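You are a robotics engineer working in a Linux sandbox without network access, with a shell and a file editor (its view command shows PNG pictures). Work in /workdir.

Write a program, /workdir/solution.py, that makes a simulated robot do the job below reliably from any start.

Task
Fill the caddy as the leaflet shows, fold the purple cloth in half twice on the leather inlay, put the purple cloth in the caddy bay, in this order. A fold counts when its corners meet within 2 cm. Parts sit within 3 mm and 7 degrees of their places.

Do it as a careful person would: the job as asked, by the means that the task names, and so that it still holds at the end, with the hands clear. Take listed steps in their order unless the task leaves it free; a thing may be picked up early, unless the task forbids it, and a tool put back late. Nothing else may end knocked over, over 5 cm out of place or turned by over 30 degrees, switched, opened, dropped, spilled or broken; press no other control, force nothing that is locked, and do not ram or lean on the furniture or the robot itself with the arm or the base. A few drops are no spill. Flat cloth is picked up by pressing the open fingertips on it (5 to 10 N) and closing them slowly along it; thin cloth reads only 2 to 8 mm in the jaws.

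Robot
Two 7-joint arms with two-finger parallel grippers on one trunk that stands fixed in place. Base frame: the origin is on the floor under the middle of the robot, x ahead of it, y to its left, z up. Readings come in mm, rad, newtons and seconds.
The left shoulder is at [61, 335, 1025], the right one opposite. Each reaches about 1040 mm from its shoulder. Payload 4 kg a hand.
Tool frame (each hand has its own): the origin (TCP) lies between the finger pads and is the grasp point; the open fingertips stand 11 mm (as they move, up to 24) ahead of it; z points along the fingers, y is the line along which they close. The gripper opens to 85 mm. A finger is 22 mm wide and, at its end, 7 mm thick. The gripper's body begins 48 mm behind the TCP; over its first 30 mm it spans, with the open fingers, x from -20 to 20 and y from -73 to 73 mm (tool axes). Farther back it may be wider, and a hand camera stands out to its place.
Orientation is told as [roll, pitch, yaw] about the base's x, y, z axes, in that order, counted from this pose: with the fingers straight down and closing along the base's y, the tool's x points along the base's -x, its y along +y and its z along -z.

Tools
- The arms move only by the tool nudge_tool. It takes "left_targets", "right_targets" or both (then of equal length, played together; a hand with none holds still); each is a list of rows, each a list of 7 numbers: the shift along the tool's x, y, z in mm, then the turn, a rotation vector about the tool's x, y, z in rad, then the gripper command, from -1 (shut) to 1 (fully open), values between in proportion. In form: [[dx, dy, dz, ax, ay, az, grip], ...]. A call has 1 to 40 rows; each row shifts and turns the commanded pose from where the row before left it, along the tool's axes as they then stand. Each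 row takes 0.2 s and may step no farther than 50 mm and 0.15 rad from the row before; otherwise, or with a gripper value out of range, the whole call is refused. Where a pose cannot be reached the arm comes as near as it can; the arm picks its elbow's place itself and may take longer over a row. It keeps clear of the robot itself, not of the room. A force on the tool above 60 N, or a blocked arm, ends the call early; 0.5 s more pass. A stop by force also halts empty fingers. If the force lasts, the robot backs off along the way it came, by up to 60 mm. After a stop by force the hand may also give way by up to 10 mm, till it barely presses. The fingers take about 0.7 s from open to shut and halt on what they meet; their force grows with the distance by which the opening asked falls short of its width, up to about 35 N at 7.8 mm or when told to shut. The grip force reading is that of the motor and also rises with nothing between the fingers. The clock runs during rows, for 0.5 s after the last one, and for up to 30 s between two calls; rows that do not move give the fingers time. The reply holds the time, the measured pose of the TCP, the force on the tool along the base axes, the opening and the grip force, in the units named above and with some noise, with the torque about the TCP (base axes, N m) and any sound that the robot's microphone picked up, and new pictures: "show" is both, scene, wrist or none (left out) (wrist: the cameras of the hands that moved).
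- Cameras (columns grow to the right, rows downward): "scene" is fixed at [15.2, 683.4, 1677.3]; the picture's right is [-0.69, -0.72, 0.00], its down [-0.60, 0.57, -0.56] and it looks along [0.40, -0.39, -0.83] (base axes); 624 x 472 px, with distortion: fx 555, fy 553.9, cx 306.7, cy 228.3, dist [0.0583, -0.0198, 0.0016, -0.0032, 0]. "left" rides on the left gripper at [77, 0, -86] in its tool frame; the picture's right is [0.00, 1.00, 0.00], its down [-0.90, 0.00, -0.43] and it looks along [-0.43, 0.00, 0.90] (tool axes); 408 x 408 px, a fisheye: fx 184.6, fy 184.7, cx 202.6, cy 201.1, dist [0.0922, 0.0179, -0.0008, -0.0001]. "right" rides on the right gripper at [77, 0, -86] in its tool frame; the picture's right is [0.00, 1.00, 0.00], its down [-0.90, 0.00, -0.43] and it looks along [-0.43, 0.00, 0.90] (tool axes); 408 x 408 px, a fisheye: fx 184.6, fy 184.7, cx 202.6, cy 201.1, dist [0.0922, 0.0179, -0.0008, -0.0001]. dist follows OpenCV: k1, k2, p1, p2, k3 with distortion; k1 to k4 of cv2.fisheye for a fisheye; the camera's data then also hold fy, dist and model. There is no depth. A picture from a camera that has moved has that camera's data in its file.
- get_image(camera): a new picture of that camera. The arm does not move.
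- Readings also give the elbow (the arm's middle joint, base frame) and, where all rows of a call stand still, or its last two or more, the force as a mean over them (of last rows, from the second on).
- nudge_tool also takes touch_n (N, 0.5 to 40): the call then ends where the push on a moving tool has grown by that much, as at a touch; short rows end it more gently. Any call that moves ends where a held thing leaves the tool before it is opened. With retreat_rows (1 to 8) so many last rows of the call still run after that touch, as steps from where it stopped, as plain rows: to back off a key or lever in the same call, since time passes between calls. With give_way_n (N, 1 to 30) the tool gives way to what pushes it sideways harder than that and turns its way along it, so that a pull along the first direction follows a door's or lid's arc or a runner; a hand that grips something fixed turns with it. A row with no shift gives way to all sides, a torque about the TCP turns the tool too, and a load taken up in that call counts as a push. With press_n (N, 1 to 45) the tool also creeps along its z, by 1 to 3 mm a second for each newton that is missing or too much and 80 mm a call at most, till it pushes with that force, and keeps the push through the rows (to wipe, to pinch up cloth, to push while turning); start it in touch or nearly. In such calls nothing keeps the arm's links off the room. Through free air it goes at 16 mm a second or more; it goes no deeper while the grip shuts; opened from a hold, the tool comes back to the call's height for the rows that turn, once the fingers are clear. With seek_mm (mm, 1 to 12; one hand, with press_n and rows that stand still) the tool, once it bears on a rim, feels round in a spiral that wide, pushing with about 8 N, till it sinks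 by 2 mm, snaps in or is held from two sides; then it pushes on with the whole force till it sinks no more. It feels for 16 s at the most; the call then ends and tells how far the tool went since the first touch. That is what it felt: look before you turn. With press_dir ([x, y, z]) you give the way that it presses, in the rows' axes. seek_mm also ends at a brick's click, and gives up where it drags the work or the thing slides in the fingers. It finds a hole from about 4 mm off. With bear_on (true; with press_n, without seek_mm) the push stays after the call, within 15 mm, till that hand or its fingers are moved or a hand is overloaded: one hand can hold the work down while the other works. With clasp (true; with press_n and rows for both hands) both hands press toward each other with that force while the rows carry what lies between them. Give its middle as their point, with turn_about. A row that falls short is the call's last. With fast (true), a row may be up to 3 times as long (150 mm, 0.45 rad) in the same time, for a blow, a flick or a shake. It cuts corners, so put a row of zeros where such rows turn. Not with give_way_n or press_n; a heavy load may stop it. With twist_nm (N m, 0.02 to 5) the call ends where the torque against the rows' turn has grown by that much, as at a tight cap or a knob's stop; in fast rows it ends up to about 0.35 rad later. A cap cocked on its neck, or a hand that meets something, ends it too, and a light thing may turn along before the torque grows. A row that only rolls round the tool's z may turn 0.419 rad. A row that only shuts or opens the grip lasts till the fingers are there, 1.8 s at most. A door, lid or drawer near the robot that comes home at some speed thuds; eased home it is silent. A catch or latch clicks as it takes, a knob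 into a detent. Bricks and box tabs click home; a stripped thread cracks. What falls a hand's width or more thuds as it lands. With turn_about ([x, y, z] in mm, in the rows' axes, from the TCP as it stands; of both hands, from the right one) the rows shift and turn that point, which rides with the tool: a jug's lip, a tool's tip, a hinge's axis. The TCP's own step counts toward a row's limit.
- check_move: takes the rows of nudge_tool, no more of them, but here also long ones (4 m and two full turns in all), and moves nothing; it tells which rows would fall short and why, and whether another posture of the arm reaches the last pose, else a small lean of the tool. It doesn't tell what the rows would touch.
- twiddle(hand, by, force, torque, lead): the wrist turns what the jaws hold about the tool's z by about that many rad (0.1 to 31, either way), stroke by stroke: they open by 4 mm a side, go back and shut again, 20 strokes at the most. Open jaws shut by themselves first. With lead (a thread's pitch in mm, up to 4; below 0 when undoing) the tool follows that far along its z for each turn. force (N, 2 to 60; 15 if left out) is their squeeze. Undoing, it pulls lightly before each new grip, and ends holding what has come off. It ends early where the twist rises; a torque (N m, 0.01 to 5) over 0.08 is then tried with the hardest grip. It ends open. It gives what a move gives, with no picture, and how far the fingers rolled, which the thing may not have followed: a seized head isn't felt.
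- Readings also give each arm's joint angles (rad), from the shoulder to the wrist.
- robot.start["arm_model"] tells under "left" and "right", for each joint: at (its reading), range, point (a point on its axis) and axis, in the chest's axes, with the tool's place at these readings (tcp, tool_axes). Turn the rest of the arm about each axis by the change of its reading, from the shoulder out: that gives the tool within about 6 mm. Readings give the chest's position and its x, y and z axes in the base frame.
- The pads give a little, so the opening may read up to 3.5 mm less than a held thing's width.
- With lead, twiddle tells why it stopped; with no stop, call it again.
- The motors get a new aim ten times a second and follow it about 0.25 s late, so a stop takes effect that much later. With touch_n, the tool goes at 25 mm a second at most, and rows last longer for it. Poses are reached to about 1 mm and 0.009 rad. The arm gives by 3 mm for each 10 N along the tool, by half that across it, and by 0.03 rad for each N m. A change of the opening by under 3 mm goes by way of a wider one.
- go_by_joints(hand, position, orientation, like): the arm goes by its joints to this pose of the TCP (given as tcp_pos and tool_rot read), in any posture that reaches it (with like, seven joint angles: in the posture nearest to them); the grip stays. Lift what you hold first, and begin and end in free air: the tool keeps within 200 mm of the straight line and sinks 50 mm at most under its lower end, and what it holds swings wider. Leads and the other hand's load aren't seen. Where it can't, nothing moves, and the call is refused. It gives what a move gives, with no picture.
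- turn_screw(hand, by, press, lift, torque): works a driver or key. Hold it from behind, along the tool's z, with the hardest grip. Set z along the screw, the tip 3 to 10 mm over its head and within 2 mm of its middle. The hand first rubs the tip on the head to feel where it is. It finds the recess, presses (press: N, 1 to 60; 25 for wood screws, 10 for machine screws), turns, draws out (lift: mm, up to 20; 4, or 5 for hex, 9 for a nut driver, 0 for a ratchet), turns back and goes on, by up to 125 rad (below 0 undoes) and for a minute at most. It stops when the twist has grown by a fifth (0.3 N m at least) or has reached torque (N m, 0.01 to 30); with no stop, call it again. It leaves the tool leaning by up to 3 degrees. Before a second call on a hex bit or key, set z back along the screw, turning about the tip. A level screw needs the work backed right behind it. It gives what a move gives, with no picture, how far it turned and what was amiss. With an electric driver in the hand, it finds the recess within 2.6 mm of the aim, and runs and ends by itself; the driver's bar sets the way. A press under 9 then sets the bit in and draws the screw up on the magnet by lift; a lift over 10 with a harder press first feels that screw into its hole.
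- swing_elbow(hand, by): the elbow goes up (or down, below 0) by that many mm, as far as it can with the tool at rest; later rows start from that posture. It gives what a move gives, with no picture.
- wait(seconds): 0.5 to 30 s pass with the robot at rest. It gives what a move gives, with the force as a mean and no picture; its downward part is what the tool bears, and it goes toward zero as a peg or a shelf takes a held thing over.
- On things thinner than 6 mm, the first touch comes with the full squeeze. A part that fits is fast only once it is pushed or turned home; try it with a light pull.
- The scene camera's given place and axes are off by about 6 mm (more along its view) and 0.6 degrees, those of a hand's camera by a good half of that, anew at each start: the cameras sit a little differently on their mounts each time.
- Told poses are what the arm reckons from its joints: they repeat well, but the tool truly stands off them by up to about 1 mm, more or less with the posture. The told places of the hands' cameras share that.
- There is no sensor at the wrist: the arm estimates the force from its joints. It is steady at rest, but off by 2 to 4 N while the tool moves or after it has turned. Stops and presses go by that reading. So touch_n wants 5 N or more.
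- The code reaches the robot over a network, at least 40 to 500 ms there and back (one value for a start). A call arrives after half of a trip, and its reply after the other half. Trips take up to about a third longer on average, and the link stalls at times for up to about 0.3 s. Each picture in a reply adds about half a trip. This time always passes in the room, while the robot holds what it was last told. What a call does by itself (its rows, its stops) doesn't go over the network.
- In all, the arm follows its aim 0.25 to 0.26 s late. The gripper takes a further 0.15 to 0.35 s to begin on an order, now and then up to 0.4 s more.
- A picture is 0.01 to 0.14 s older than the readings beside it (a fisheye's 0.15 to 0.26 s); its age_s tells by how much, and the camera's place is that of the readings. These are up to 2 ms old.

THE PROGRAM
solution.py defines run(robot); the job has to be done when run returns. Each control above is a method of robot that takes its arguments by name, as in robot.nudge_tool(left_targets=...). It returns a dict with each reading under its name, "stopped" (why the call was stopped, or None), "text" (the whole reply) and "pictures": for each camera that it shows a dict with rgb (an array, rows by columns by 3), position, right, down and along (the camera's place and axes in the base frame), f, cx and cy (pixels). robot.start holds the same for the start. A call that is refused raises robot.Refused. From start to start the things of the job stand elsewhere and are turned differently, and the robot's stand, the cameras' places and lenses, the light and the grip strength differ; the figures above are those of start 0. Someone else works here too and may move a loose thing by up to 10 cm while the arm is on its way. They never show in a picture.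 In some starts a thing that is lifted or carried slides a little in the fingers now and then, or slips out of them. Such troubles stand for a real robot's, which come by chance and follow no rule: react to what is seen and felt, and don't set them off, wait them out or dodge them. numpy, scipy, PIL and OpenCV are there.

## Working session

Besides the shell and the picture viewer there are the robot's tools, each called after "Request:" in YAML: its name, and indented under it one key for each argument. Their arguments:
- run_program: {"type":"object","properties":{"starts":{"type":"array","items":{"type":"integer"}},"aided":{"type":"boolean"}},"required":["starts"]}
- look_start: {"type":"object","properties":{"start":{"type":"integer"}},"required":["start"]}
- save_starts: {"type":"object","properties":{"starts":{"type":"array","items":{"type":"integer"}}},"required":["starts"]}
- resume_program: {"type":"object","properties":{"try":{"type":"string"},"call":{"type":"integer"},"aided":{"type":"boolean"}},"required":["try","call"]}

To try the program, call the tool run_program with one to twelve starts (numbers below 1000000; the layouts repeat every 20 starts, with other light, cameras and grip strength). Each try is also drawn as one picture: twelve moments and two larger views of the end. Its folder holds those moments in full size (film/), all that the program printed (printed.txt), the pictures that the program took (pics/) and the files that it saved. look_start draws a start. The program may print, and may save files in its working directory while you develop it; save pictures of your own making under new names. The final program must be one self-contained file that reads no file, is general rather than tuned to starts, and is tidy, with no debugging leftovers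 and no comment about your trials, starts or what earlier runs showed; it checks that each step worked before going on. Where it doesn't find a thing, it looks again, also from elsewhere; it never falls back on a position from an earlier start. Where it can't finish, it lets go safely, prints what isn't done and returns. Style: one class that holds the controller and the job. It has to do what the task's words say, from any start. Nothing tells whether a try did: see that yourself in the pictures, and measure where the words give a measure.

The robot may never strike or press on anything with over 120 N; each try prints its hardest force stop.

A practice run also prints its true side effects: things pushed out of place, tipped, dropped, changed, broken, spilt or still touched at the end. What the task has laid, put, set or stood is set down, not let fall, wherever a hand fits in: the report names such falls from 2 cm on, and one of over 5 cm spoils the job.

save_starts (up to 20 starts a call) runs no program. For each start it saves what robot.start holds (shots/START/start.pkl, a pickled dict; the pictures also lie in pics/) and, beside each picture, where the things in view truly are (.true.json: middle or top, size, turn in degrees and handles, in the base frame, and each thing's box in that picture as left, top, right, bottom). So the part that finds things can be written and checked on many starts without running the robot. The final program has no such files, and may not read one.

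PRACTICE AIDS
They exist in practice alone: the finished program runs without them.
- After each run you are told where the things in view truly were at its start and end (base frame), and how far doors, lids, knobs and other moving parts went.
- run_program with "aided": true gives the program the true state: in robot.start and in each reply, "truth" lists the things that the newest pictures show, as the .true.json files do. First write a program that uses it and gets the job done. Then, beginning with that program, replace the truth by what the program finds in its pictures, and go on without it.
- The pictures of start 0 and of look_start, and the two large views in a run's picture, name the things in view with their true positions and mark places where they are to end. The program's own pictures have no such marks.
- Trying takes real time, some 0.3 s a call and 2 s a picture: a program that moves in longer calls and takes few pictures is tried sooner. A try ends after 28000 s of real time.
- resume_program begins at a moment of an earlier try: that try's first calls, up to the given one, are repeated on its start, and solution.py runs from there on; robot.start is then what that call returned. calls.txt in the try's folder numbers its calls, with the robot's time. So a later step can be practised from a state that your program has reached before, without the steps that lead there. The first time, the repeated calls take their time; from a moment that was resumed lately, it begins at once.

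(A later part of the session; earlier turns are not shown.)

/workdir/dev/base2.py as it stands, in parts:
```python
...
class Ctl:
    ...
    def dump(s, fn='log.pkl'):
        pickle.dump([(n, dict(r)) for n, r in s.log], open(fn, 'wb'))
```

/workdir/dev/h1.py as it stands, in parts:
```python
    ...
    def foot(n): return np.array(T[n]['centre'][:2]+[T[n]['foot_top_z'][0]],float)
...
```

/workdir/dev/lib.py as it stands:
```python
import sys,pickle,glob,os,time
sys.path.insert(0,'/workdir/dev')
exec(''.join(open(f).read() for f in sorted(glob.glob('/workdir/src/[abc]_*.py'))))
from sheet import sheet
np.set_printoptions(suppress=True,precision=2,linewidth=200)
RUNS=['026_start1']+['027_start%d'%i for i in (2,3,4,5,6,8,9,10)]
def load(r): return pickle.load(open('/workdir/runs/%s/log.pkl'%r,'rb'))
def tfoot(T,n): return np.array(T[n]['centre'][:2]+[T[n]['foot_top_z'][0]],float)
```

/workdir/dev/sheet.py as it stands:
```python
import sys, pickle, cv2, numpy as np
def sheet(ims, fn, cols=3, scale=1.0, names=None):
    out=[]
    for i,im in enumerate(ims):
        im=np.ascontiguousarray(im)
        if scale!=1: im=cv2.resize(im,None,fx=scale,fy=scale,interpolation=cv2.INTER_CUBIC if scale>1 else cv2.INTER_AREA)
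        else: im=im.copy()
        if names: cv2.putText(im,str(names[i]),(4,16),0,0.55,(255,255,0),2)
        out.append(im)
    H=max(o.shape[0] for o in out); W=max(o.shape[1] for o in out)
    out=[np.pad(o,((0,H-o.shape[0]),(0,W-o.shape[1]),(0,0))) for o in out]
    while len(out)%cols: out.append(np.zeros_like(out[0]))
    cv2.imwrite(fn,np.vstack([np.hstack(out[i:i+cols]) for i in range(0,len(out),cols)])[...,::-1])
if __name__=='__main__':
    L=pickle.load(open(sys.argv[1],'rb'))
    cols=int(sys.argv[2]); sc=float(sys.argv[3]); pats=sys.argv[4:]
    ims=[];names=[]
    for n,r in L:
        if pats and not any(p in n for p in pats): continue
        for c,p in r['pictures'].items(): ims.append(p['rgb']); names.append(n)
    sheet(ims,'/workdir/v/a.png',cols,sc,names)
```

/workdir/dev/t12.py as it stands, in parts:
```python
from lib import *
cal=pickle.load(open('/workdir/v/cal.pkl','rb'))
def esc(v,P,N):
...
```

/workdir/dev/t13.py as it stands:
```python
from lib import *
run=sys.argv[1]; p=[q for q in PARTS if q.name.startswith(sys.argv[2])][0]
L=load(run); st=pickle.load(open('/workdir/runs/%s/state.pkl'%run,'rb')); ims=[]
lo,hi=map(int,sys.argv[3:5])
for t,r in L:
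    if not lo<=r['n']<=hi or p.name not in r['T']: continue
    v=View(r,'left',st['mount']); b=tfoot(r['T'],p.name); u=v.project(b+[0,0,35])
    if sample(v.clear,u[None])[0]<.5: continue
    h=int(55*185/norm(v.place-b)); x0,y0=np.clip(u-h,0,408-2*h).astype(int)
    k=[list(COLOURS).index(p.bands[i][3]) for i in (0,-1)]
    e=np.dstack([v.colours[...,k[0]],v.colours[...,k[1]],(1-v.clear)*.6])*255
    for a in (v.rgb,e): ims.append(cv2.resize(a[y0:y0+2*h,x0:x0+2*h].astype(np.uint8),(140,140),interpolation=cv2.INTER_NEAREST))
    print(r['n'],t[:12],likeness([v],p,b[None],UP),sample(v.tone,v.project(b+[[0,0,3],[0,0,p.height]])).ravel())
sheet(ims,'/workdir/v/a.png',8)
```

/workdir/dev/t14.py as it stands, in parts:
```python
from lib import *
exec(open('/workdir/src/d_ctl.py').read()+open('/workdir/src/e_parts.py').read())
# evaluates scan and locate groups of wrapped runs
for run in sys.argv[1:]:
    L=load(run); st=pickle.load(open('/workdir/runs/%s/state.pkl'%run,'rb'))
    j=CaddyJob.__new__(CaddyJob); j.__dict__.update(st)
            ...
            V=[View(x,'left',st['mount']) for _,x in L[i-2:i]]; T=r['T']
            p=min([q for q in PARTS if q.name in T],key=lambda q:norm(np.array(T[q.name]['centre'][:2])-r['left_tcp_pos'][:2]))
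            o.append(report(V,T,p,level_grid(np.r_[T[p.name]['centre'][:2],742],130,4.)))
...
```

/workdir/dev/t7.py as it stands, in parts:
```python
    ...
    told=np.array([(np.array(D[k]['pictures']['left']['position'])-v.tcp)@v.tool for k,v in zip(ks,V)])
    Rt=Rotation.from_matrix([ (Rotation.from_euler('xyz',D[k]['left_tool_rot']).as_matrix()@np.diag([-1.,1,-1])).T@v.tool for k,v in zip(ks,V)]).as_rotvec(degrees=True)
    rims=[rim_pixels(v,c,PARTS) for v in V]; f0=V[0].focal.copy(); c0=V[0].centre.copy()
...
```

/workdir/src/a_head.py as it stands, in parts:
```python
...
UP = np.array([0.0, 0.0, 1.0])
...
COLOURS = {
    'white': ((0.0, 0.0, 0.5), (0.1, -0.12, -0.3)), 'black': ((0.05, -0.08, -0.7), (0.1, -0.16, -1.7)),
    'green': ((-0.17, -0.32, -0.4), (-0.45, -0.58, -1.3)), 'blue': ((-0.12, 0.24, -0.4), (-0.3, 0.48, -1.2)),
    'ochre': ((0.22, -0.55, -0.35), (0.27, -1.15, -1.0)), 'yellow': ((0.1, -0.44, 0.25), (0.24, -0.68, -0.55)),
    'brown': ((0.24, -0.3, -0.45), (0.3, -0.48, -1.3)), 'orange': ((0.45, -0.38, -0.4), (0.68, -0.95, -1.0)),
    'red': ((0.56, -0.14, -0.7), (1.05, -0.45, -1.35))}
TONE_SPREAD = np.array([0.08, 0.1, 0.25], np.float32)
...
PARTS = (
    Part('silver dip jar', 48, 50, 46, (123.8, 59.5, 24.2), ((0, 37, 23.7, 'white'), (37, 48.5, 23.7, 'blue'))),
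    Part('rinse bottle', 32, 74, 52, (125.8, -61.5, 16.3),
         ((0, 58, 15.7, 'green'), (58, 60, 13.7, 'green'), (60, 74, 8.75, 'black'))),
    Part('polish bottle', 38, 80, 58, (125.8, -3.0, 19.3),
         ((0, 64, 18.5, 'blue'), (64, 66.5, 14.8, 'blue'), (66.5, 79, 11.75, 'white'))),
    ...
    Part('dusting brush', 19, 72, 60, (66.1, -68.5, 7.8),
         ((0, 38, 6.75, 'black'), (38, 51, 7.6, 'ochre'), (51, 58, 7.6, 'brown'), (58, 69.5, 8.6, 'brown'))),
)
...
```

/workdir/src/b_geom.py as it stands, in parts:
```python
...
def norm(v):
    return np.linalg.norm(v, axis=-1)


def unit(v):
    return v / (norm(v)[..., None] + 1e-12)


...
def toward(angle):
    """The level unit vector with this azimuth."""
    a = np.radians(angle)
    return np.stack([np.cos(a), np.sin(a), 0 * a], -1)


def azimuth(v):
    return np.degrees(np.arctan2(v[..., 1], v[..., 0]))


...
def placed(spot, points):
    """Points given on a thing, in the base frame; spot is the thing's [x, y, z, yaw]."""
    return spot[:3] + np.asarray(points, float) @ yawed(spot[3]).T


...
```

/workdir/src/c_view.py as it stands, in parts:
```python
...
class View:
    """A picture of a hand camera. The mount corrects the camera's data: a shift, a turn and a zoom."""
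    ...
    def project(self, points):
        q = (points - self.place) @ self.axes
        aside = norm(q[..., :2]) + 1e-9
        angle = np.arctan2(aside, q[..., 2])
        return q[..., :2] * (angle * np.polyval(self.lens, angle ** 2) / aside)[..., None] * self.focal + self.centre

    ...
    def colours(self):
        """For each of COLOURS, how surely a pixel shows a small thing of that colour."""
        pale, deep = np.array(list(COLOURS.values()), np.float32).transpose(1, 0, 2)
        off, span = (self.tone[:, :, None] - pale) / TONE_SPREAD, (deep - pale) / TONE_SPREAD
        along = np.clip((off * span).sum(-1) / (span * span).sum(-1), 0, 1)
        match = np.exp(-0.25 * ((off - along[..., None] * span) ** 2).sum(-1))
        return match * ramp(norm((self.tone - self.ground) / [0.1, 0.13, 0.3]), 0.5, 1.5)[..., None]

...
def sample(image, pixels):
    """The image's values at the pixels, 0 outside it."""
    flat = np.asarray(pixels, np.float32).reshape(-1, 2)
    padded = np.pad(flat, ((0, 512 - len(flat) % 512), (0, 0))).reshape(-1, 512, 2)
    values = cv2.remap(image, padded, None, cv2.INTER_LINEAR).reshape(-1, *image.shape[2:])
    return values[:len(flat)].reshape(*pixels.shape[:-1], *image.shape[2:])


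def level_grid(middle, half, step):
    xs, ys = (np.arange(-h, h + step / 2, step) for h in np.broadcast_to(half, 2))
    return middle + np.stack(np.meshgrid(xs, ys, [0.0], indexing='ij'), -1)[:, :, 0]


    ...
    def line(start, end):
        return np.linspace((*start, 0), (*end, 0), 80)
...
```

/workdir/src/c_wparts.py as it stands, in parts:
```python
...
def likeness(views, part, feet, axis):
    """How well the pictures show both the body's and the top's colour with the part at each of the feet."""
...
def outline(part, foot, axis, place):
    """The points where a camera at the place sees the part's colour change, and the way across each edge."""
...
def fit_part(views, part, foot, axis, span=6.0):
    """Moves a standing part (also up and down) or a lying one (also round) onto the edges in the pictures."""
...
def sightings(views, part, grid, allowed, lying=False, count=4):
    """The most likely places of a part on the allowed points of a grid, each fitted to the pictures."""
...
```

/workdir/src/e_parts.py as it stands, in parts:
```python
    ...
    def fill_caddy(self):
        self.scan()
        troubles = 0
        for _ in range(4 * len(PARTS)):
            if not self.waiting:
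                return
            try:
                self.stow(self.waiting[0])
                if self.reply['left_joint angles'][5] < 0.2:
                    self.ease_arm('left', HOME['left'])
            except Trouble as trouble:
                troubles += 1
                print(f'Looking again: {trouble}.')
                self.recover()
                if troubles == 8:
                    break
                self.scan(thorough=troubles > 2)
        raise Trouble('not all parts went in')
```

View /workdir/v/a.png

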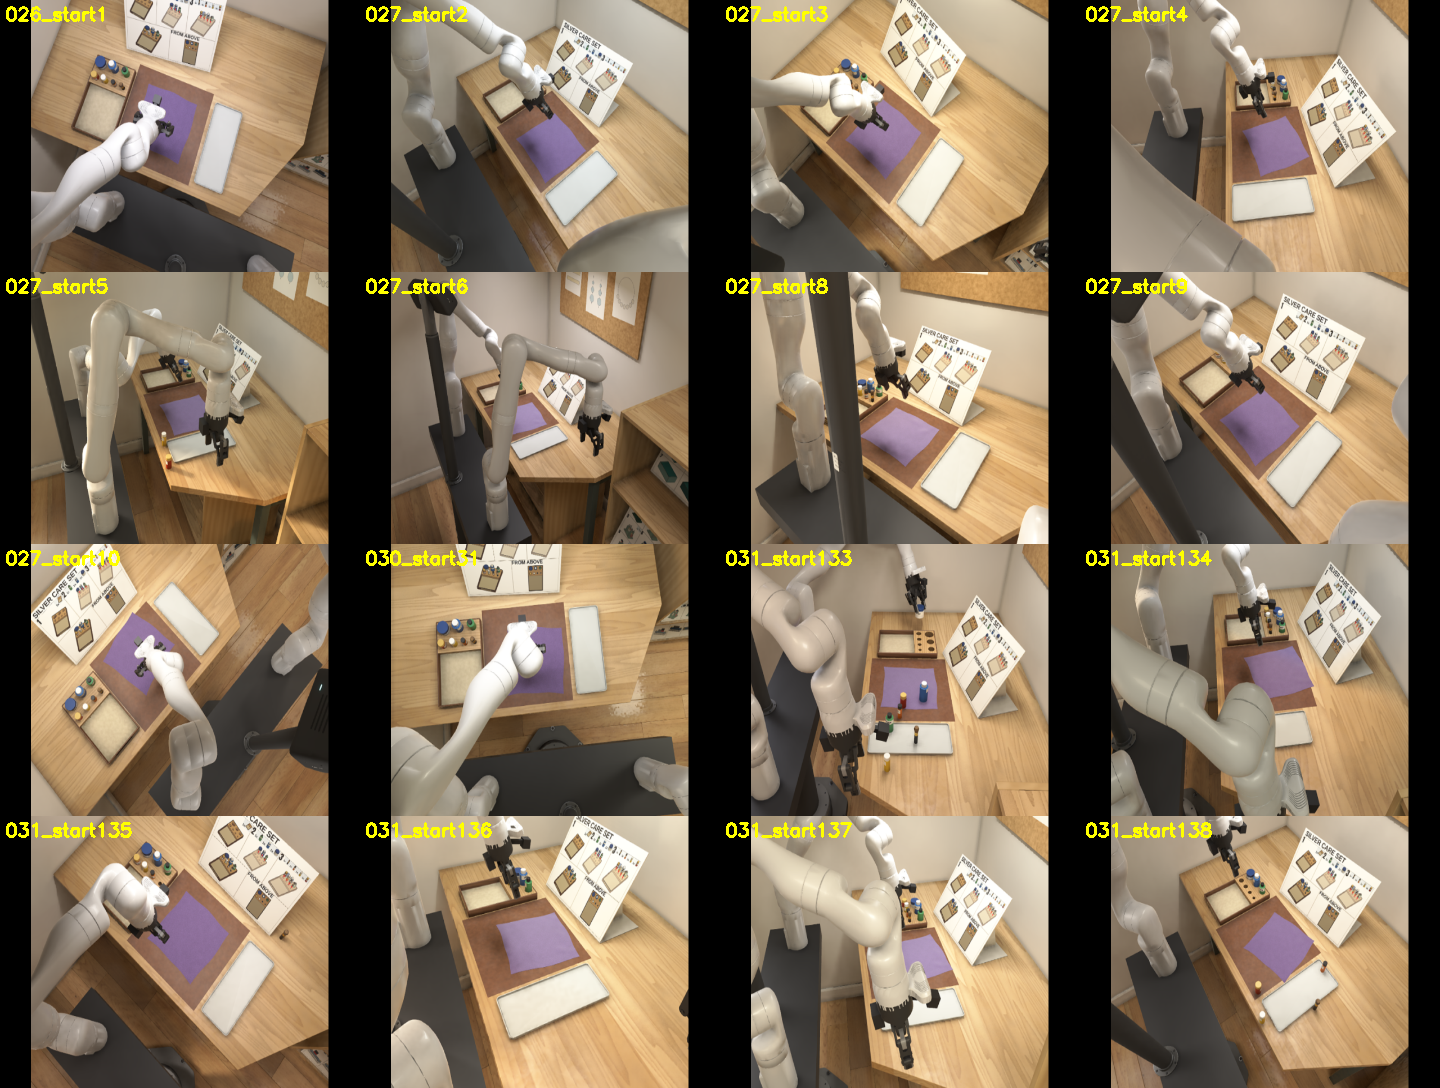

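```bash
cd /workdir; cat > dev/t15.py <<'E'
from lib import *
for run in ['030_start31']+['031_start%d'%i for i in range(133,139)]:
    L=load(run); st=pickle.load(open('/workdir/runs/%s/state.pkl'%run,'rb'))
    e=np.array([r['left_elbow'] for t,r in L]); q=np.array([r['left_joint angles'] for t,r in L])
    print(run,st['inlay'][:2],'elbow y-inlay max',e[:,1].max()-st['inlay'][1], e[e[:,1].argmax()],L[e[:,1].argmax()][0],'j3',q[:,2].min(),q[:,2].max())
run='031_start133'
L=load(run); st=pickle.load(open('/workdir/runs/%s/state.pkl'%run,'rb'))
for t,r in L: print(r['n'],t[:14],np.array(r['left_tcp_pos']),np.degrees(r['left_tool_rot']),np.array(r['left_elbow']),np.array(r['left_joint angles']))
V=[View(r,'left',st['mount']) for t,r in L]
g=level_grid(np.array([600,200,740.]),[600,800],2.)
tot=0;W=0
for v in V[:6]:
    px=v.project(g); w=(sample(v.clear,px)>.99)/norm(g-v.place)**6
    tot=tot+w[...,None]*sample(v.rgb,px); W=W+w
im=(tot/(W[...,None]+1e-30)).astype(np.uint8)[::-1,::-1].copy()
for y in range(-600,1001,100):
    c=int((1000-y)/2); cv2.line(im,(c,0),(c,10),(255,0,0)); cv2.putText(im,str(y),(c-12,22),0,.35,(255,0,0))
for x in range(0,1201,100):
    c=int((1200-x)/2); cv2.line(im,(0,c),(10,c),(255,0,0)); cv2.putText(im,str(x),(12,c+4),0,.35,(255,0,0))
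sheet([im],'/workdir/v/a.png',1,1.5)
E
cd dev; python t15.py
```

```text
030_start31 [522. 130.] elbow y-inlay max 445.0 [ 234.9  575.  1319. ] move/insert/stow j3 -1.042 0.464
031_start133 [570. 127.] elbow y-inlay max 435.0 [ 347.   562.  1226.9] move/survey/main j3 -1.133 -0.429
031_start134 [522. 229.] elbow y-inlay max 388.9 [ 282.9  617.9 1236.1] move/survey/main j3 -1.264 -0.122
031_start135 [570. 277.] elbow y-inlay max 373.0 [ 266.1  650.  1203.9] move/insert/stow j3 -1.307 -0.37
031_start136 [420. 178.] elbow y-inlay max 446.9 [ 212.1  624.9 1283. ] move/survey/main j3 -1.356 -0.407
031_start137 [570. 130.] elbow y-inlay max 551.9 [ 179.   681.9 1221.9] move/insert/stow j3 -1.297 -0.391
031_start138 [519. 178.] elbow y-inlay max 388.9 [ 234.9  566.9 1324.9] move/insert/stow j3 -0.976 0.002
5 move/survey/ma [ 450.2  430.1 1060. ] [  -0.17   24.92 -173.21] [  39.9  319.  1445. ] [-0.77 -0.05 -0.43  1.95 -0.15  0.81  0.3 ]
7 move/survey/ma [ 449.4  169.7 1060.1] [ -0.17  25.32 168.79] [  62.   339.8 1446. ] [-0.49  0.03 -0.97  1.9   0.2   0.81 -0.39]
9 move/survey/ma [ 418.9  -89.5 1061. ] [  0.    24.92 155.39] [ 235.9  266.9 1402. ] [ 0.39  0.47 -0.93  1.49  0.76  1.12 -1.03]
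11 move/survey/ma [641.4 462.4 868.4] [  0.     0.11 109.89] [ 347.   562.  1226.9] [-0.65  1.08 -1.1   1.15  0.92  1.4   0.91]
13 move/survey/ma [605.8 420.1 870.2] [  0.11   9.91 180.02] [ 291.9  529.  1314.1] [-0.68  0.82 -0.89  1.56  0.77  0.94 -0.41]
15 move/survey/ma [639.4 378.1 869.4] [  -0.17    0.11 -110.29] [ 357.9  446.9 1298. ] [-0.35  0.87 -0.56  1.22  0.46  1.18 -1.44]
17 move/scan/fill [430.4  97.2 920.1] [  0.11   0.   160.6 ] [ 315.   360.1 1359.1] [-0.08  0.67 -1.03  1.71  0.63  1.14 -0.8 ]
19 move/scan/fill [430.4 -73.1 919.5] [  0.11  -0.17 151.89] [ 360.   225.1 1300.1] [ 0.36  0.87 -0.97  1.29  0.7   1.33 -0.83]
21 move/scan/fill [ 429.4 -242.6  920.3] [ -0.17  20.23 145.42] [ 319.   122.2 1283.1] [ 0.7   0.92 -0.84  1.16  0.96  1.11 -0.98]
23 move/scan/fill [ 640.6 -242.8  919.8] [  0.11  39.82 153.21] [ 358.   130.  1244.9] [ 0.61  1.03 -0.68  1.    1.21  0.82 -1.04]
25 move/scan/fill [639.4 -72.9 919.7] [ -0.11  20.23 159.11] [ 387.9  232.8 1270. ] [ 0.31  0.96 -0.84  1.07  0.92  1.1  -0.76]
27 move/scan/fill [639.6  96.6 920.1] [  0.    19.71 166.9 ] [ 358.1  353.9 1320.8] [-0.05  0.8  -0.87  1.43  0.89  0.95 -0.79]
29 move/locate/gr [640.1  -5.1 870. ] [  0.     9.97 143.7 ] [ 422.1  281.  1234. ] [ 0.15  1.06 -0.94  1.05  0.87  1.2  -0.34]
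31 move/locate/gr [ 553.2 -122.9  869.7] [  0.     9.97 143.7 ] [ 397.   196.2 1238. ] [ 0.4   1.05 -0.91  1.05  0.88  1.21 -0.57]
33 move/grasp/sto [ 680.2 -125.4  855.4] [ -0.17  30.08 113.5 ] [ 453.8  282.  1166. ] [ 0.14  1.24 -1.13  0.98  0.96  0.9   0.19]
```

View /workdir/v/a.png

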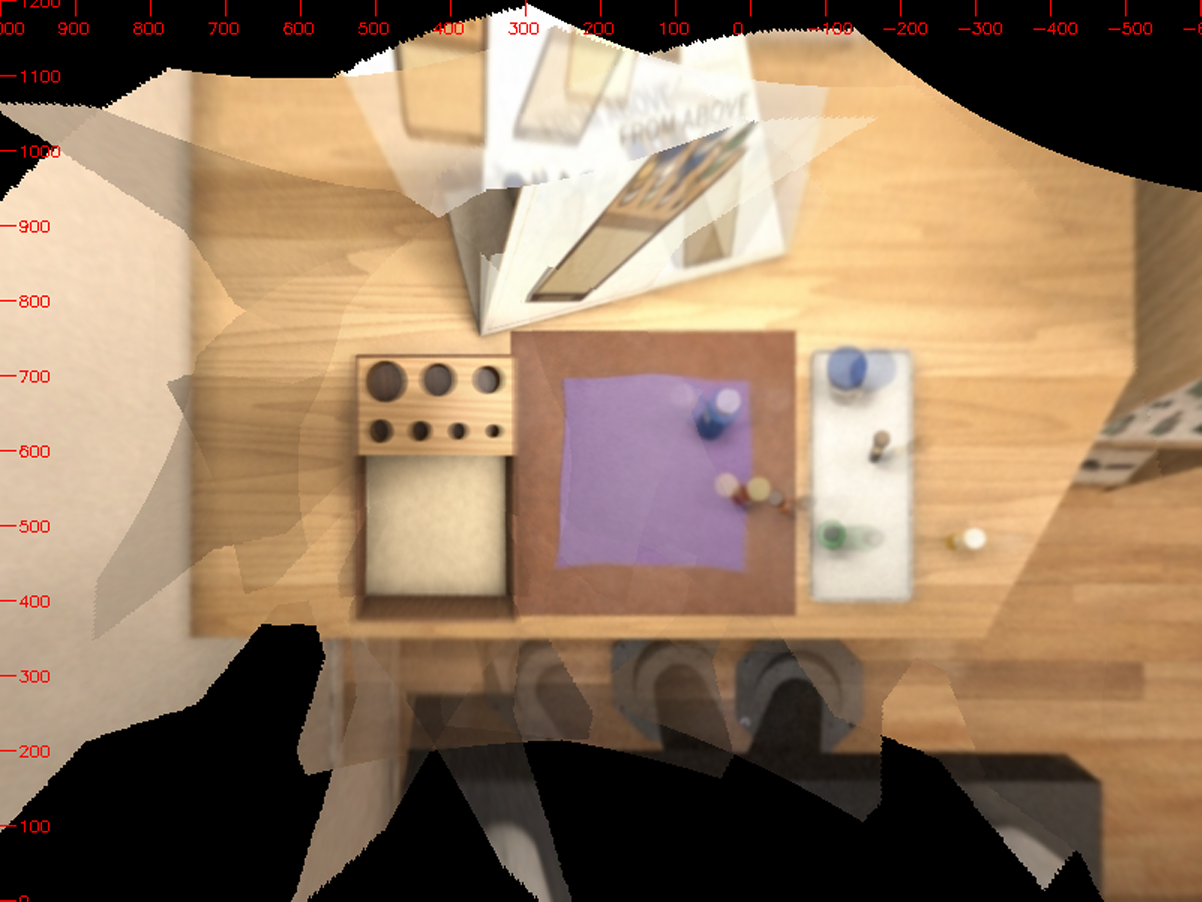

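```bash
cd /workdir/dev; cat > t16.py <<'E'
from lib import *
ims=[]
for run in ['030_start31']+['031_start%d'%i for i in range(133,139)]:
    L=load(run); st=pickle.load(open('/workdir/runs/%s/state.pkl'%run,'rb')); o=[]; cnt={}
    for i,(t,r) in enumerate(L):
        if t.startswith('move/grasp') and 'locate' in L[i-1][0]:
            T=r['T']; v=View(r,'left',st['mount'])
            p=min([q for q in PARTS if q.name in T],key=lambda q:norm(np.array(T[q.name]['centre'][:2])-r['left_tcp_pos'][:2]))
            cnt[p]=cnt.get(p,0)+1
            if cnt[p]>1: continue
            b=tfoot(T,p.name); s=fit_part([v],p,b,UP)
            off=[fit_part([v],p,b+d*toward(a),UP) for d in (15,30,60) for a in (0.,90.,180.,270.)]
            o.append('%s %.1f %.2f l%.2f e%.1f z%.1f | %.1f %.2f'%(p.name[:3],s.contrast,s.score,likeness([v],p,b[None],UP)[0],norm((s.foot-b)[:2]),s.foot[2]-b[2],max(x.contrast for x in off[4:]),max(x.score for x in off[4:])))
            u=v.project(b+[0,0,35]); h=50; x0,y0=np.clip(u-h,0,408-2*h).astype(int)
            im=cv2.resize(v.rgb[y0:y0+2*h,x0:x0+2*h].astype(np.uint8),(200,200))
            for f,c in ((b,(0,255,0)),(s.foot,(255,0,0))):
                for q in v.project(outline(p,f,UP,v.place)[0]): im[tuple(np.clip(((q-[x0,y0])*2+.5)[::-1].astype(int),0,199))]=c
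            ims.append(im)
    print(run,*o,sep='\n   ')
sheet(ims,'/workdir/v/a.png',7)
E
python t16.py
```

```text
030_start31
   sil 7.8 0.44 l0.37 e0.8 z-0.9 | 4.5 0.05
   rin 7.1 0.30 l0.30 e0.9 z3.3 | 4.0 0.02
   pol 6.9 0.44 l0.29 e1.1 z0.4 | 4.3 0.10
   rou 6.8 0.32 l0.34 e1.5 z1.4 | 4.4 0.04
   wax 7.1 0.44 l0.56 e0.2 z-0.2 | 5.0 0.08
   swa 7.0 0.38 l0.36 e0.4 z0.1 | 4.6 0.03
   dus 8.7 0.82 l0.56 e0.4 z-1.3 | 7.0 0.20
031_start133
   sil 9.1 0.55 l0.36 e0.1 z-0.4 | 5.0 0.07
031_start134
   sil 8.0 0.40 l0.33 e0.9 z-0.2 | 8.1 0.41
   rin 6.9 0.31 l0.29 e0.4 z-1.6 | 5.2 0.07
   pol 8.8 0.19 l0.13 e0.0 z0.8 | 5.0 0.16
   rou 7.8 0.82 l0.67 e1.1 z-1.2 | 6.6 0.13
   wax 7.0 0.35 l0.35 e0.9 z-0.6 | 6.5 0.13
   swa 6.6 0.30 l0.42 e0.7 z0.7 | 4.6 0.02
   dus 7.3 0.20 l0.19 e1.7 z0.8 | 5.9 0.05
031_start135
   sil 10.3 0.63 l0.35 e0.6 z-1.4 | 10.4 0.64
   rin 6.5 0.43 l0.48 e0.3 z-0.9 | 4.2 0.03
   pol 9.2 0.48 l0.32 e0.3 z0.2 | 6.0 0.09
   rou 7.2 0.42 l0.50 e1.3 z-1.5 | 6.0 0.04
   wax 8.4 0.72 l0.50 e1.2 z-1.1 | 6.7 0.10
   swa 8.2 0.82 l0.58 e1.1 z0.8 | 5.9 0.09
031_start136
   sil 7.3 0.40 l0.37 e0.9 z-0.5 | 7.5 0.41
   rin 7.4 0.43 l0.42 e0.8 z-0.4 | 4.9 0.10
   pol 8.7 0.53 l0.38 e0.2 z0.3 | 5.6 0.08
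   rou 7.2 0.19 l0.19 e1.2 z-0.3 | 4.4 0.03
   wax 9.4 0.99 l0.62 e0.3 z-0.5 | 8.2 0.19
   swa 6.3 0.32 l0.35 e0.4 z-0.4 | 5.3 0.05
   dus 9.3 0.39 l0.25 e0.8 z-1.0 | 6.3 0.05
031_start137
   sil 9.7 0.63 l0.37 e0.9 z-0.3 | 3.8 0.06
   rin 8.6 0.33 l0.26 e0.8 z0.7 | 4.7 0.11
   pol 9.0 0.84 l0.55 e0.9 z0.9 | 5.2 0.15
   rou 5.5 0.19 l0.19 e6.7 z-0.6 | 5.5 0.04
   wax 9.9 0.51 l0.15 e0.6 z-0.6 | 6.1 0.04
   swa 7.9 0.98 l0.82 e1.3 z0.4 | 5.0 0.01
   dus 7.4 0.30 l0.23 e1.1 z-0.1 | 6.7 0.52
031_start138
   sil 10.8 0.68 l0.35 e0.4 z-0.7 | 5.7 0.23
   rin 8.5 0.54 l0.43 e0.5 z-0.5 | 4.7 0.07
   pol 8.3 0.81 l0.61 e0.2 z0.3 | 4.7 0.03
   rou 6.9 0.50 l0.17 e5.9 z-0.9 | 5.4 0.03
```

View /workdir/v/a.png

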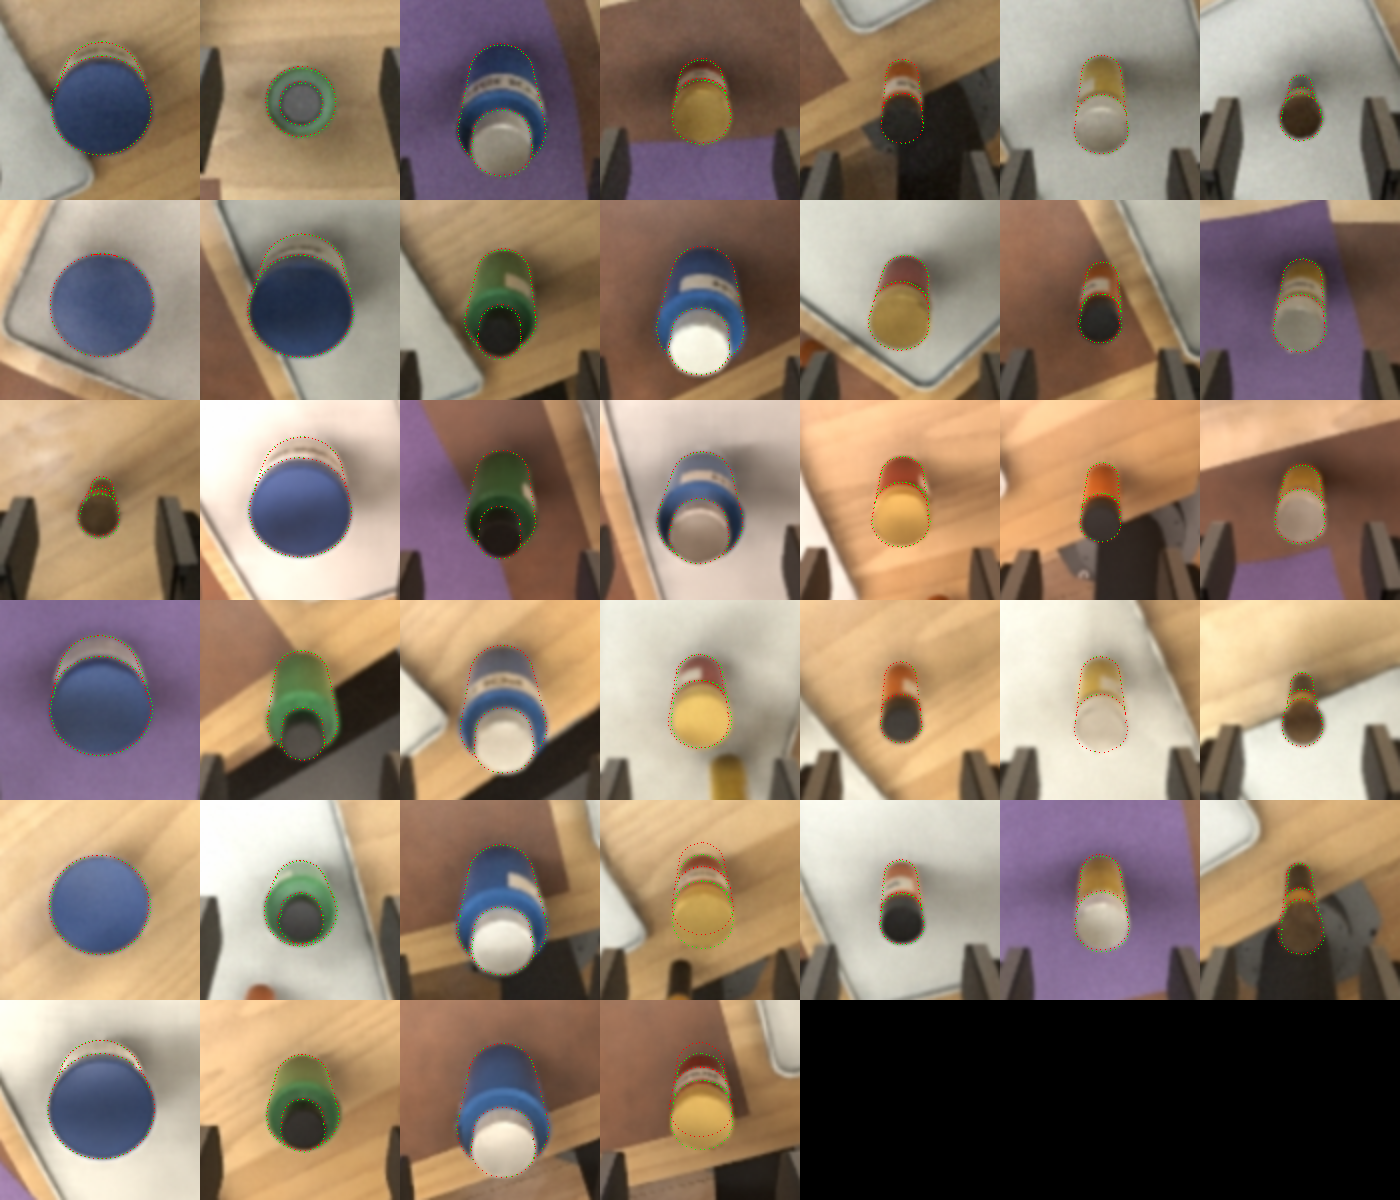

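```bash
cd /workdir/dev; cat > t17.py <<'E'
from lib import *
# unwrap each part's side from close views
acc={p:[] for p in PARTS}
for run in ['030_start31']+['031_start%d'%i for i in range(134,139)]:
    L=load(run); st=pickle.load(open('/workdir/runs/%s/state.pkl'%run,'rb'))
    best={}
    for t,r in L[:60]:
        T=r['T']; v=None
        for p in PARTS:
            if p.name not in T or r['held']==p.name or T[p.name]['foot_top_z'][0]>750: continue
            b=tfoot(T,p.name)
            if norm(b-placed(st['caddy'],[96,0,-23]))<110: continue
            v=v or View(r,'left',st['mount']); d=v.place-b; el=np.degrees(np.arctan2(d[2],norm(d[:2])))
            if el>62 or norm(d)>340: continue
            hs=np.arange(0,p.height,1.); rad=np.array([p.bands[min(np.searchsorted([x[1] for x in p.bands],h),len(p.bands)-1)][2] for h in hs])
            pts=b+hs[:,None,None]*UP+rad[:,None,None]*toward(azimuth(d)+np.arange(-60,61,6.))[None]
            px=v.project(pts)
            if sample(v.clear,px).min()<.99: continue
            im=np.zeros((82,23,3),np.uint8); im[:len(hs),:21]=sample(v.rgb,px); best.setdefault(p,[]).append(im[::-1])
    for p in best: acc[p]+=best[p][:3]
rows=[]
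for p in PARTS:
    a=(acc[p]+[np.zeros((82,23,3),np.uint8)]*18)[:18]; a=np.hstack(a); a[81-np.arange(0,81,10),:4]=(255,0,0); rows.append(a)
sheet([np.vstack(rows)],'/workdir/v/a.png',1,2.2)
E
python t17.py
```

```text
(no output)
```

View /workdir/v/a.png

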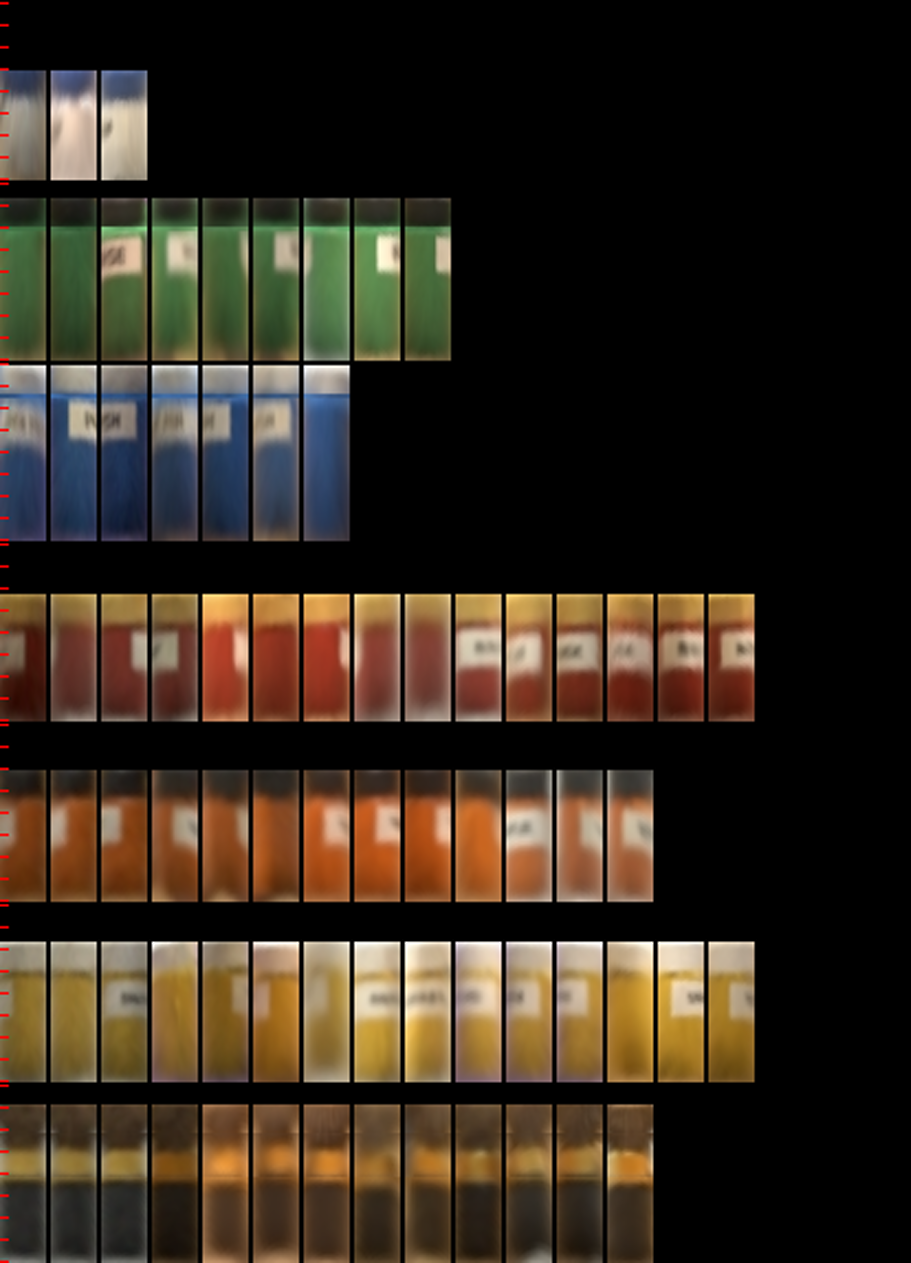

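```bash
cd /workdir/dev; python t13.py 031_start135 dust 17 182
```

```text
25 move/scan/fi [0.12] [ 0.33 -0.36 -1.32  0.27 -0.32 -0.3 ]
27 move/scan/fi [0.19] [ 0.32 -0.31 -1.41  0.29 -0.33 -0.43]
29 move/scan/fi [0.24] [ 0.37 -0.41 -1.69  0.28 -0.31 -0.46]
39 move/scan/fi [0.18] [ 0.35 -0.37 -1.43  0.24 -0.27 -0.26]
41 move/scan/fi [0.16] [ 0.36 -0.48 -0.74  0.29 -0.33 -0.38]
85 move/grasp/s [0.2] [ 0.28 -0.31 -1.34  0.29 -0.32 -0.43]
139 move/grasp/s [0.38] [ 0.28 -0.25 -1.58  0.29 -0.31 -0.53]
170 move/scan/fi [0.12] [ 0.32 -0.38 -1.35  0.28 -0.32 -0.33]
172 move/scan/fi [0.19] [ 0.3  -0.32 -1.41  0.29 -0.33 -0.46]
174 move/scan/fi [0.26] [ 0.35 -0.38 -1.67  0.28 -0.31 -0.47]
176 move/locate/ [0.19] [ 0.29 -0.33 -1.4   0.3  -0.34 -0.67]
178 move/locate/ [0.16] [ 0.3  -0.34 -1.03  0.29 -0.33 -0.33]
```

View /workdir/v/a.png

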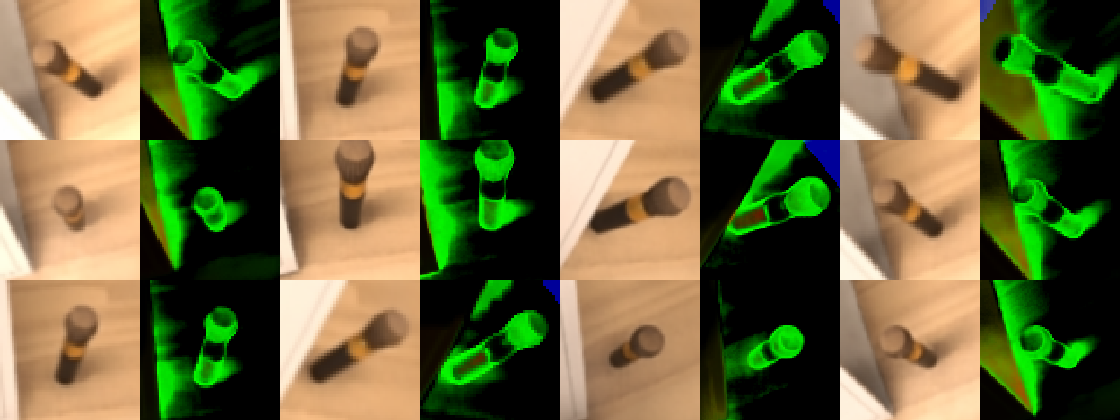

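```bash
cd /workdir/dev; cat > t18.py <<'E'
from lib import *
import collections
S=collections.defaultdict(list)
cal=pickle.load(open('/workdir/v/cal.pkl','rb')); print(type(cal), list(cal.items())[0] if isinstance(cal,dict) else cal[0])
for run in ['030_start31']+['031_start%d'%i for i in range(133,139)]:
    L=load(run); st=pickle.load(open('/workdir/runs/%s/state.pkl'%run,'rb'))
    for t,r in L[:60]:
        T=r['T']; v=View(r,'left',st['mount'])
        for p in PARTS:
            if p.name not in T or r['held']==p.name or T[p.name]['foot_top_z'][0]>750: continue
            b=tfoot(T,p.name)
            if norm(b-placed(st['caddy'],[96,0,-23]))<110: continue
            d=v.place-b; el=np.degrees(np.arctan2(d[2],norm(d[:2])))
            if norm(d)>420: continue
            o=toward(azimuth(d))
            P={'top':b+p.height*UP}
            if el<70:
                P['body']=b+12*UP+o*p.bands[0][2]; P['cap']=b+(p.height-7)*UP+o*p.bands[-1][2]
                if p.name[0]=='d': P['fer']=b+44*UP+o*7.6
            for k,x in P.items():
                px=v.project(x[None])
                if sample(v.clear,px)[0]>.99:
                    c={'body':p.bands[0][3],'fer':'ochre'}.get(k,p.bands[-1][3])
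                    S[p.name[:3],k,c].append(np.r_[sample(v.tone,px)[0],sample(v.colours[...,list(COLOURS).index(c)].copy(),px)])
for k in sorted(S):
    a=np.array(S[k]); print(k,len(a),*[np.percentile(a[:,i],[5,50,95]) for i in range(3)],'match',np.percentile(a[:,3],[10,25,50]))
pickle.dump(dict(S),open('/workdir/v/tones.pkl','wb'))
E
python t18.py
```

```text
<class 'dict'> ('026_start1', (array([415.26, 519.6 , 767.5 ,   0.14]), array([ 1.14, -4.84,  0.09,  0.1 ,  0.05, -0.1 , -0.  ]), array([664., 292., 740.,   6.]), array([420., 223., 740.,   0.])))
('dus', 'body', 'black') 89 [-0.02  0.2   0.33] [-0.38 -0.25 -0.04] [-1.72 -1.34 -1.02] match [0.07 0.16 0.45]
('dus', 'cap', 'brown') 64 [0.21 0.25 0.32] [-0.38 -0.34 -0.29] [-1.17 -0.97 -0.73] match [0.64 0.74 0.85]
('dus', 'fer', 'ochre') 79 [0.17 0.29 0.42] [-1.04 -0.77 -0.57] [-0.82 -0.54 -0.18] match [0.3  0.41 0.69]
('dus', 'top', 'brown') 84 [0.2  0.24 0.29] [-0.37 -0.34 -0.29] [-0.9  -0.47 -0.28] match [0.41 0.62 0.77]
('pol', 'body', 'blue') 65 [-0.43 -0.2  -0.04] [0.16 0.29 0.45] [-1.3  -0.89 -0.54] match [0.31 0.48 0.65]
('pol', 'cap', 'white') 49 [0.02 0.06 0.16] [-0.14 -0.09 -0.02] [-0.37 -0.09  0.15] match [0.51 0.8  0.92]
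('pol', 'top', 'white') 51 [-0.02 -0.    0.07] [-0.11 -0.    0.  ] [0.11 0.39 0.62] match [0.89 0.93 0.96]
('rin', 'body', 'green') 50 [-0.4  -0.28 -0.12] [-0.56 -0.51 -0.21] [-1.24 -0.99 -0.69] match [0.16 0.33 0.6 ]
('rin', 'cap', 'black') 47 [-0.23 -0.04  0.07] [-0.33 -0.22 -0.14] [-1.78 -1.44 -1.27] match [0.06 0.21 0.4 ]
('rin', 'top', 'black') 56 [-0.    0.05  0.11] [-0.12 -0.05  0.  ] [-1.32 -0.75 -0.27] match [0.42 0.68 0.84]
('rou', 'body', 'red') 107 [0.42 0.83 1.04] [-0.5  -0.38 -0.12] [-1.58 -1.06 -0.61] match [0.39 0.62 0.79]
('rou', 'cap', 'yellow') 96 [0.19 0.27 0.35] [-0.73 -0.64 -0.51] [-0.72 -0.4  -0.17] match [0.58 0.7  0.8 ]
('rou', 'top', 'yellow') 101 [0.02 0.17 0.22] [-0.62 -0.55 -0.38] [-0.41  0.04  0.33] match [0.7  0.79 0.91]
('sil', 'body', 'white') 41 [0.03 0.09 0.14] [-0.21 -0.12 -0.02] [-0.44 -0.18  0.05] match [0.2  0.28 0.53]
('sil', 'cap', 'blue') 38 [-0.17 -0.08  0.02] [0.11 0.27 0.39] [-1.03 -0.8  -0.59] match [0.28 0.38 0.56]
('sil', 'top', 'blue') 42 [-0.28 -0.17 -0.08] [0.25 0.31 0.4 ] [-0.97 -0.38 -0.09] match [0.44 0.64 0.8 ]
('swa', 'body', 'ochre') 109 [0.18 0.28 0.41] [-1.19 -0.88 -0.58] [-1.03 -0.67 -0.22] match [0.36 0.49 0.82]
('swa', 'cap', 'white') 88 [0.03 0.09 0.19] [-0.2  -0.13 -0.07] [-0.26 -0.04  0.26] match [0.14 0.48 0.79]
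('swa', 'top', 'white') 92 [-0.02  0.    0.07] [-0.11 -0.    0.  ] [0.11 0.3  0.45] match [0.17 0.76 0.94]
('wax', 'body', 'orange') 90 [0.49 0.64 0.76] [-1.14 -0.88 -0.43] [-1.25 -0.84 -0.51] match [0.42 0.67 0.83]
('wax', 'cap', 'black') 77 [0.04 0.14 0.37] [-0.37 -0.16 -0.08] [-1.5  -1.26 -0.97] match [0.11 0.42 0.78]
('wax', 'top', 'black') 95 [-0.02  0.03  0.15] [-0.1  -0.06  0.02] [-1.17 -0.73 -0.25] match [0.39 0.73 0.83]
```

```bash
cd /workdir; python - <<'E'
import re
p='src/a_head.py'; s=open(p).read()
s=s.replace("""'red': ((0.56, -0.14, -0.7), (1.05, -0.45, -1.35))}""","""'red': ((0.56, -0.14, -0.7), (1.05, -0.45, -1.35)), 'ebony': ((0.02, -0.08, -1.3), (0.3, -0.35, -1.4))}""")
s=s.replace("""((0, 38, 6.75, 'black'), (38""","""((0, 38, 6.75, 'ebony'), (38""")
s=s.replace("'ochre': ((0.22, -0.55, -0.35), (0.27, -1.15, -1.0))","'ochre': ((0.25, -0.58, -0.35), (0.3, -1.15, -0.95))")
open(p,'w').write(s)
E
cd dev; cat > t19.py <<'E'
from lib import *
exec(open('/workdir/src/d_ctl.py').read()+open('/workdir/src/e_parts.py').read())
old=likeness
def make(lw,white):
  def likeness(views, part, feet, axis):
    tops = [band[1] for band in part.bands[:-1]]
    kinds = np.array([list(COLOURS).index(band[3]) for band in part.bands])
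    heights = np.linspace(0, part.height - 8, 7)
    radii = np.array([band[2] for band in part.bands])[np.searchsorted(tops, heights)]
    points = feet[:, None] + heights[:, None] * axis
    total, weights = 0.15, 1.0
    for view in views:
        rise = unit(view.place - points) @ axis
        h=heights + radii * rise / np.sqrt(1.001 - rise ** 2)
        shown = kinds[np.searchsorted(tops, h)]
        column, row = np.moveaxis(np.clip(np.rint(view.project(points)), 0, len(view.clear) - 1).astype(int), -1, 0)
        weight = view.clear[row, column] * np.minimum(400 / norm(view.place - points), 1.5) ** 2
        lab=(abs(h-tops[0]+11)<10)&(part.name[0]!='d')
        val=view.colours[row, column, shown]
        if white: val=np.maximum(val,lab*white*view.colours[row,column,0])
        weight=weight*np.where(lab,lw,1)
        weight = np.array([weight * (shown == kinds[0]), weight * (shown != kinds[0])])
        total, weights = total + (weight * val).sum(2), weights + weight.sum(2)
    return np.sqrt(np.prod(total / weights, axis=0))
  return likeness
data=[]
for run in ['030_start31']+['031_start%d'%i for i in range(133,139)]:
    L=load(run); st=pickle.load(open('/workdir/runs/%s/state.pkl'%run,'rb')); cnt={}
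    for i,(t,r) in enumerate(L):
        if t.startswith('move/grasp') and 'locate' in L[i-1][0]:
            T=r['T']; p=min([q for q in PARTS if q.name in T],key=lambda q:norm(np.array(T[q.name]['centre'][:2])-r['left_tcp_pos'][:2]))
            cnt[p]=cnt.get(p,0)+1
            if cnt[p]<3: data.append((run,p,tfoot(T,p.name),[View(x,'left',st['mount']) for _,x in L[i-2:i+1]]))
for name,f in (('old',old),('w.3',make(.3,0)),('white',make(1,1))):
    likeness=f; R=[]
    for run,p,b,V in data:
        S=sightings(V[:2],p,level_grid(np.r_[b[:2]+[1.3,-1.7],742],130,4.),np.ones((66,66),bool))
        g=S[0]; bad=max([s.score for s in S if norm((s.foot-b)[:2])>12],default=0)
        c=fit_part(V[2:],p,g.foot,UP); z=fit_part(V,p,g.foot,UP,3.)
        R.append([g.score,bad,norm((g.foot-b)[:2]),norm((c.foot-g.foot)[:2]),c.score,norm((z.foot-b)[:2])])
        if R[-1][2]>2 or R[-1][3]>3 or R[-1][5]>1.7 or g.score<.25: print('  ',run,p.name[:4],np.array(R[-1]))
    R=np.array(R); print(name,np.median(R,0),R.max(0),R.min(0))
E
time python t19.py
```

```text
   030_start31 rins [0.21 0.06 0.28 0.13 0.32 0.21]
   031_start134 roug [0.25 0.04 5.66 5.38 0.82 0.65]
   031_start134 roug [  0.16   0.16 108.48  10.58   0.01  93.94]
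   031_start134 swab [0.78 0.17 0.94 3.14 0.31 0.86]
   031_start136 rins [0.24 0.   0.79 0.46 0.43 0.65]
   031_start136 roug [0.13 0.02 0.65 0.89 0.19 0.89]
   031_start138 roug [0.41 0.15 0.94 6.29 0.5  0.34]
   031_start138 roug [0.42 0.12 0.89 6.22 0.5  0.42]
old [0.51 0.07 0.65 0.56 0.46 0.62] [  1.37   0.22 108.48  10.58   0.99  93.94] [0.13 0.   0.01 0.08 0.01 0.11]
   030_start31 rins [0.21 0.06 0.28 0.13 0.32 0.21]
   031_start134 roug [0.25 0.04 5.66 5.38 0.82 0.65]
   031_start134 roug [  0.16   0.16 108.48  10.58   0.01  93.94]
   031_start134 swab [0.78 0.17 0.94 3.14 0.31 0.86]
   031_start136 rins [0.24 0.   0.79 0.46 0.43 0.65]
   031_start136 roug [0.13 0.02 0.65 0.89 0.19 0.89]
   031_start138 roug [0.41 0.15 0.94 6.29 0.5  0.34]
   031_start138 roug [0.42 0.12 0.89 6.22 0.5  0.42]
w.3 [0.51 0.07 0.65 0.56 0.46 0.62] [  1.37   0.22 108.48  10.58   0.99  93.94] [0.13 0.   0.01 0.08 0.01 0.11]
   030_start31 rins [0.21 0.06 0.28 0.13 0.32 0.21]
   031_start134 roug [0.25 0.04 5.66 5.38 0.82 0.65]
   031_start134 roug [  0.16   0.16 108.48  10.58   0.01  93.94]
   031_start134 swab [0.78 0.17 0.94 3.14 0.31 0.86]
   031_start136 rins [0.24 0.   0.79 0.46 0.43 0.65]
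   031_start136 roug [0.13 0.02 0.65 0.89 0.19 0.89]
   031_start138 roug [0.41 0.15 0.94 6.29 0.5  0.34]
   031_start138 roug [0.42 0.12 0.89 6.22 0.5  0.42]
white [0.51 0.07 0.65 0.56 0.46 0.62] [  1.37   0.22 108.48  10.58   0.99  93.94] [0.13 0.   0.01 0.08 0.01 0.11]
real	0m45.677s
user	0m42.705s
sys	0m3.205s
```

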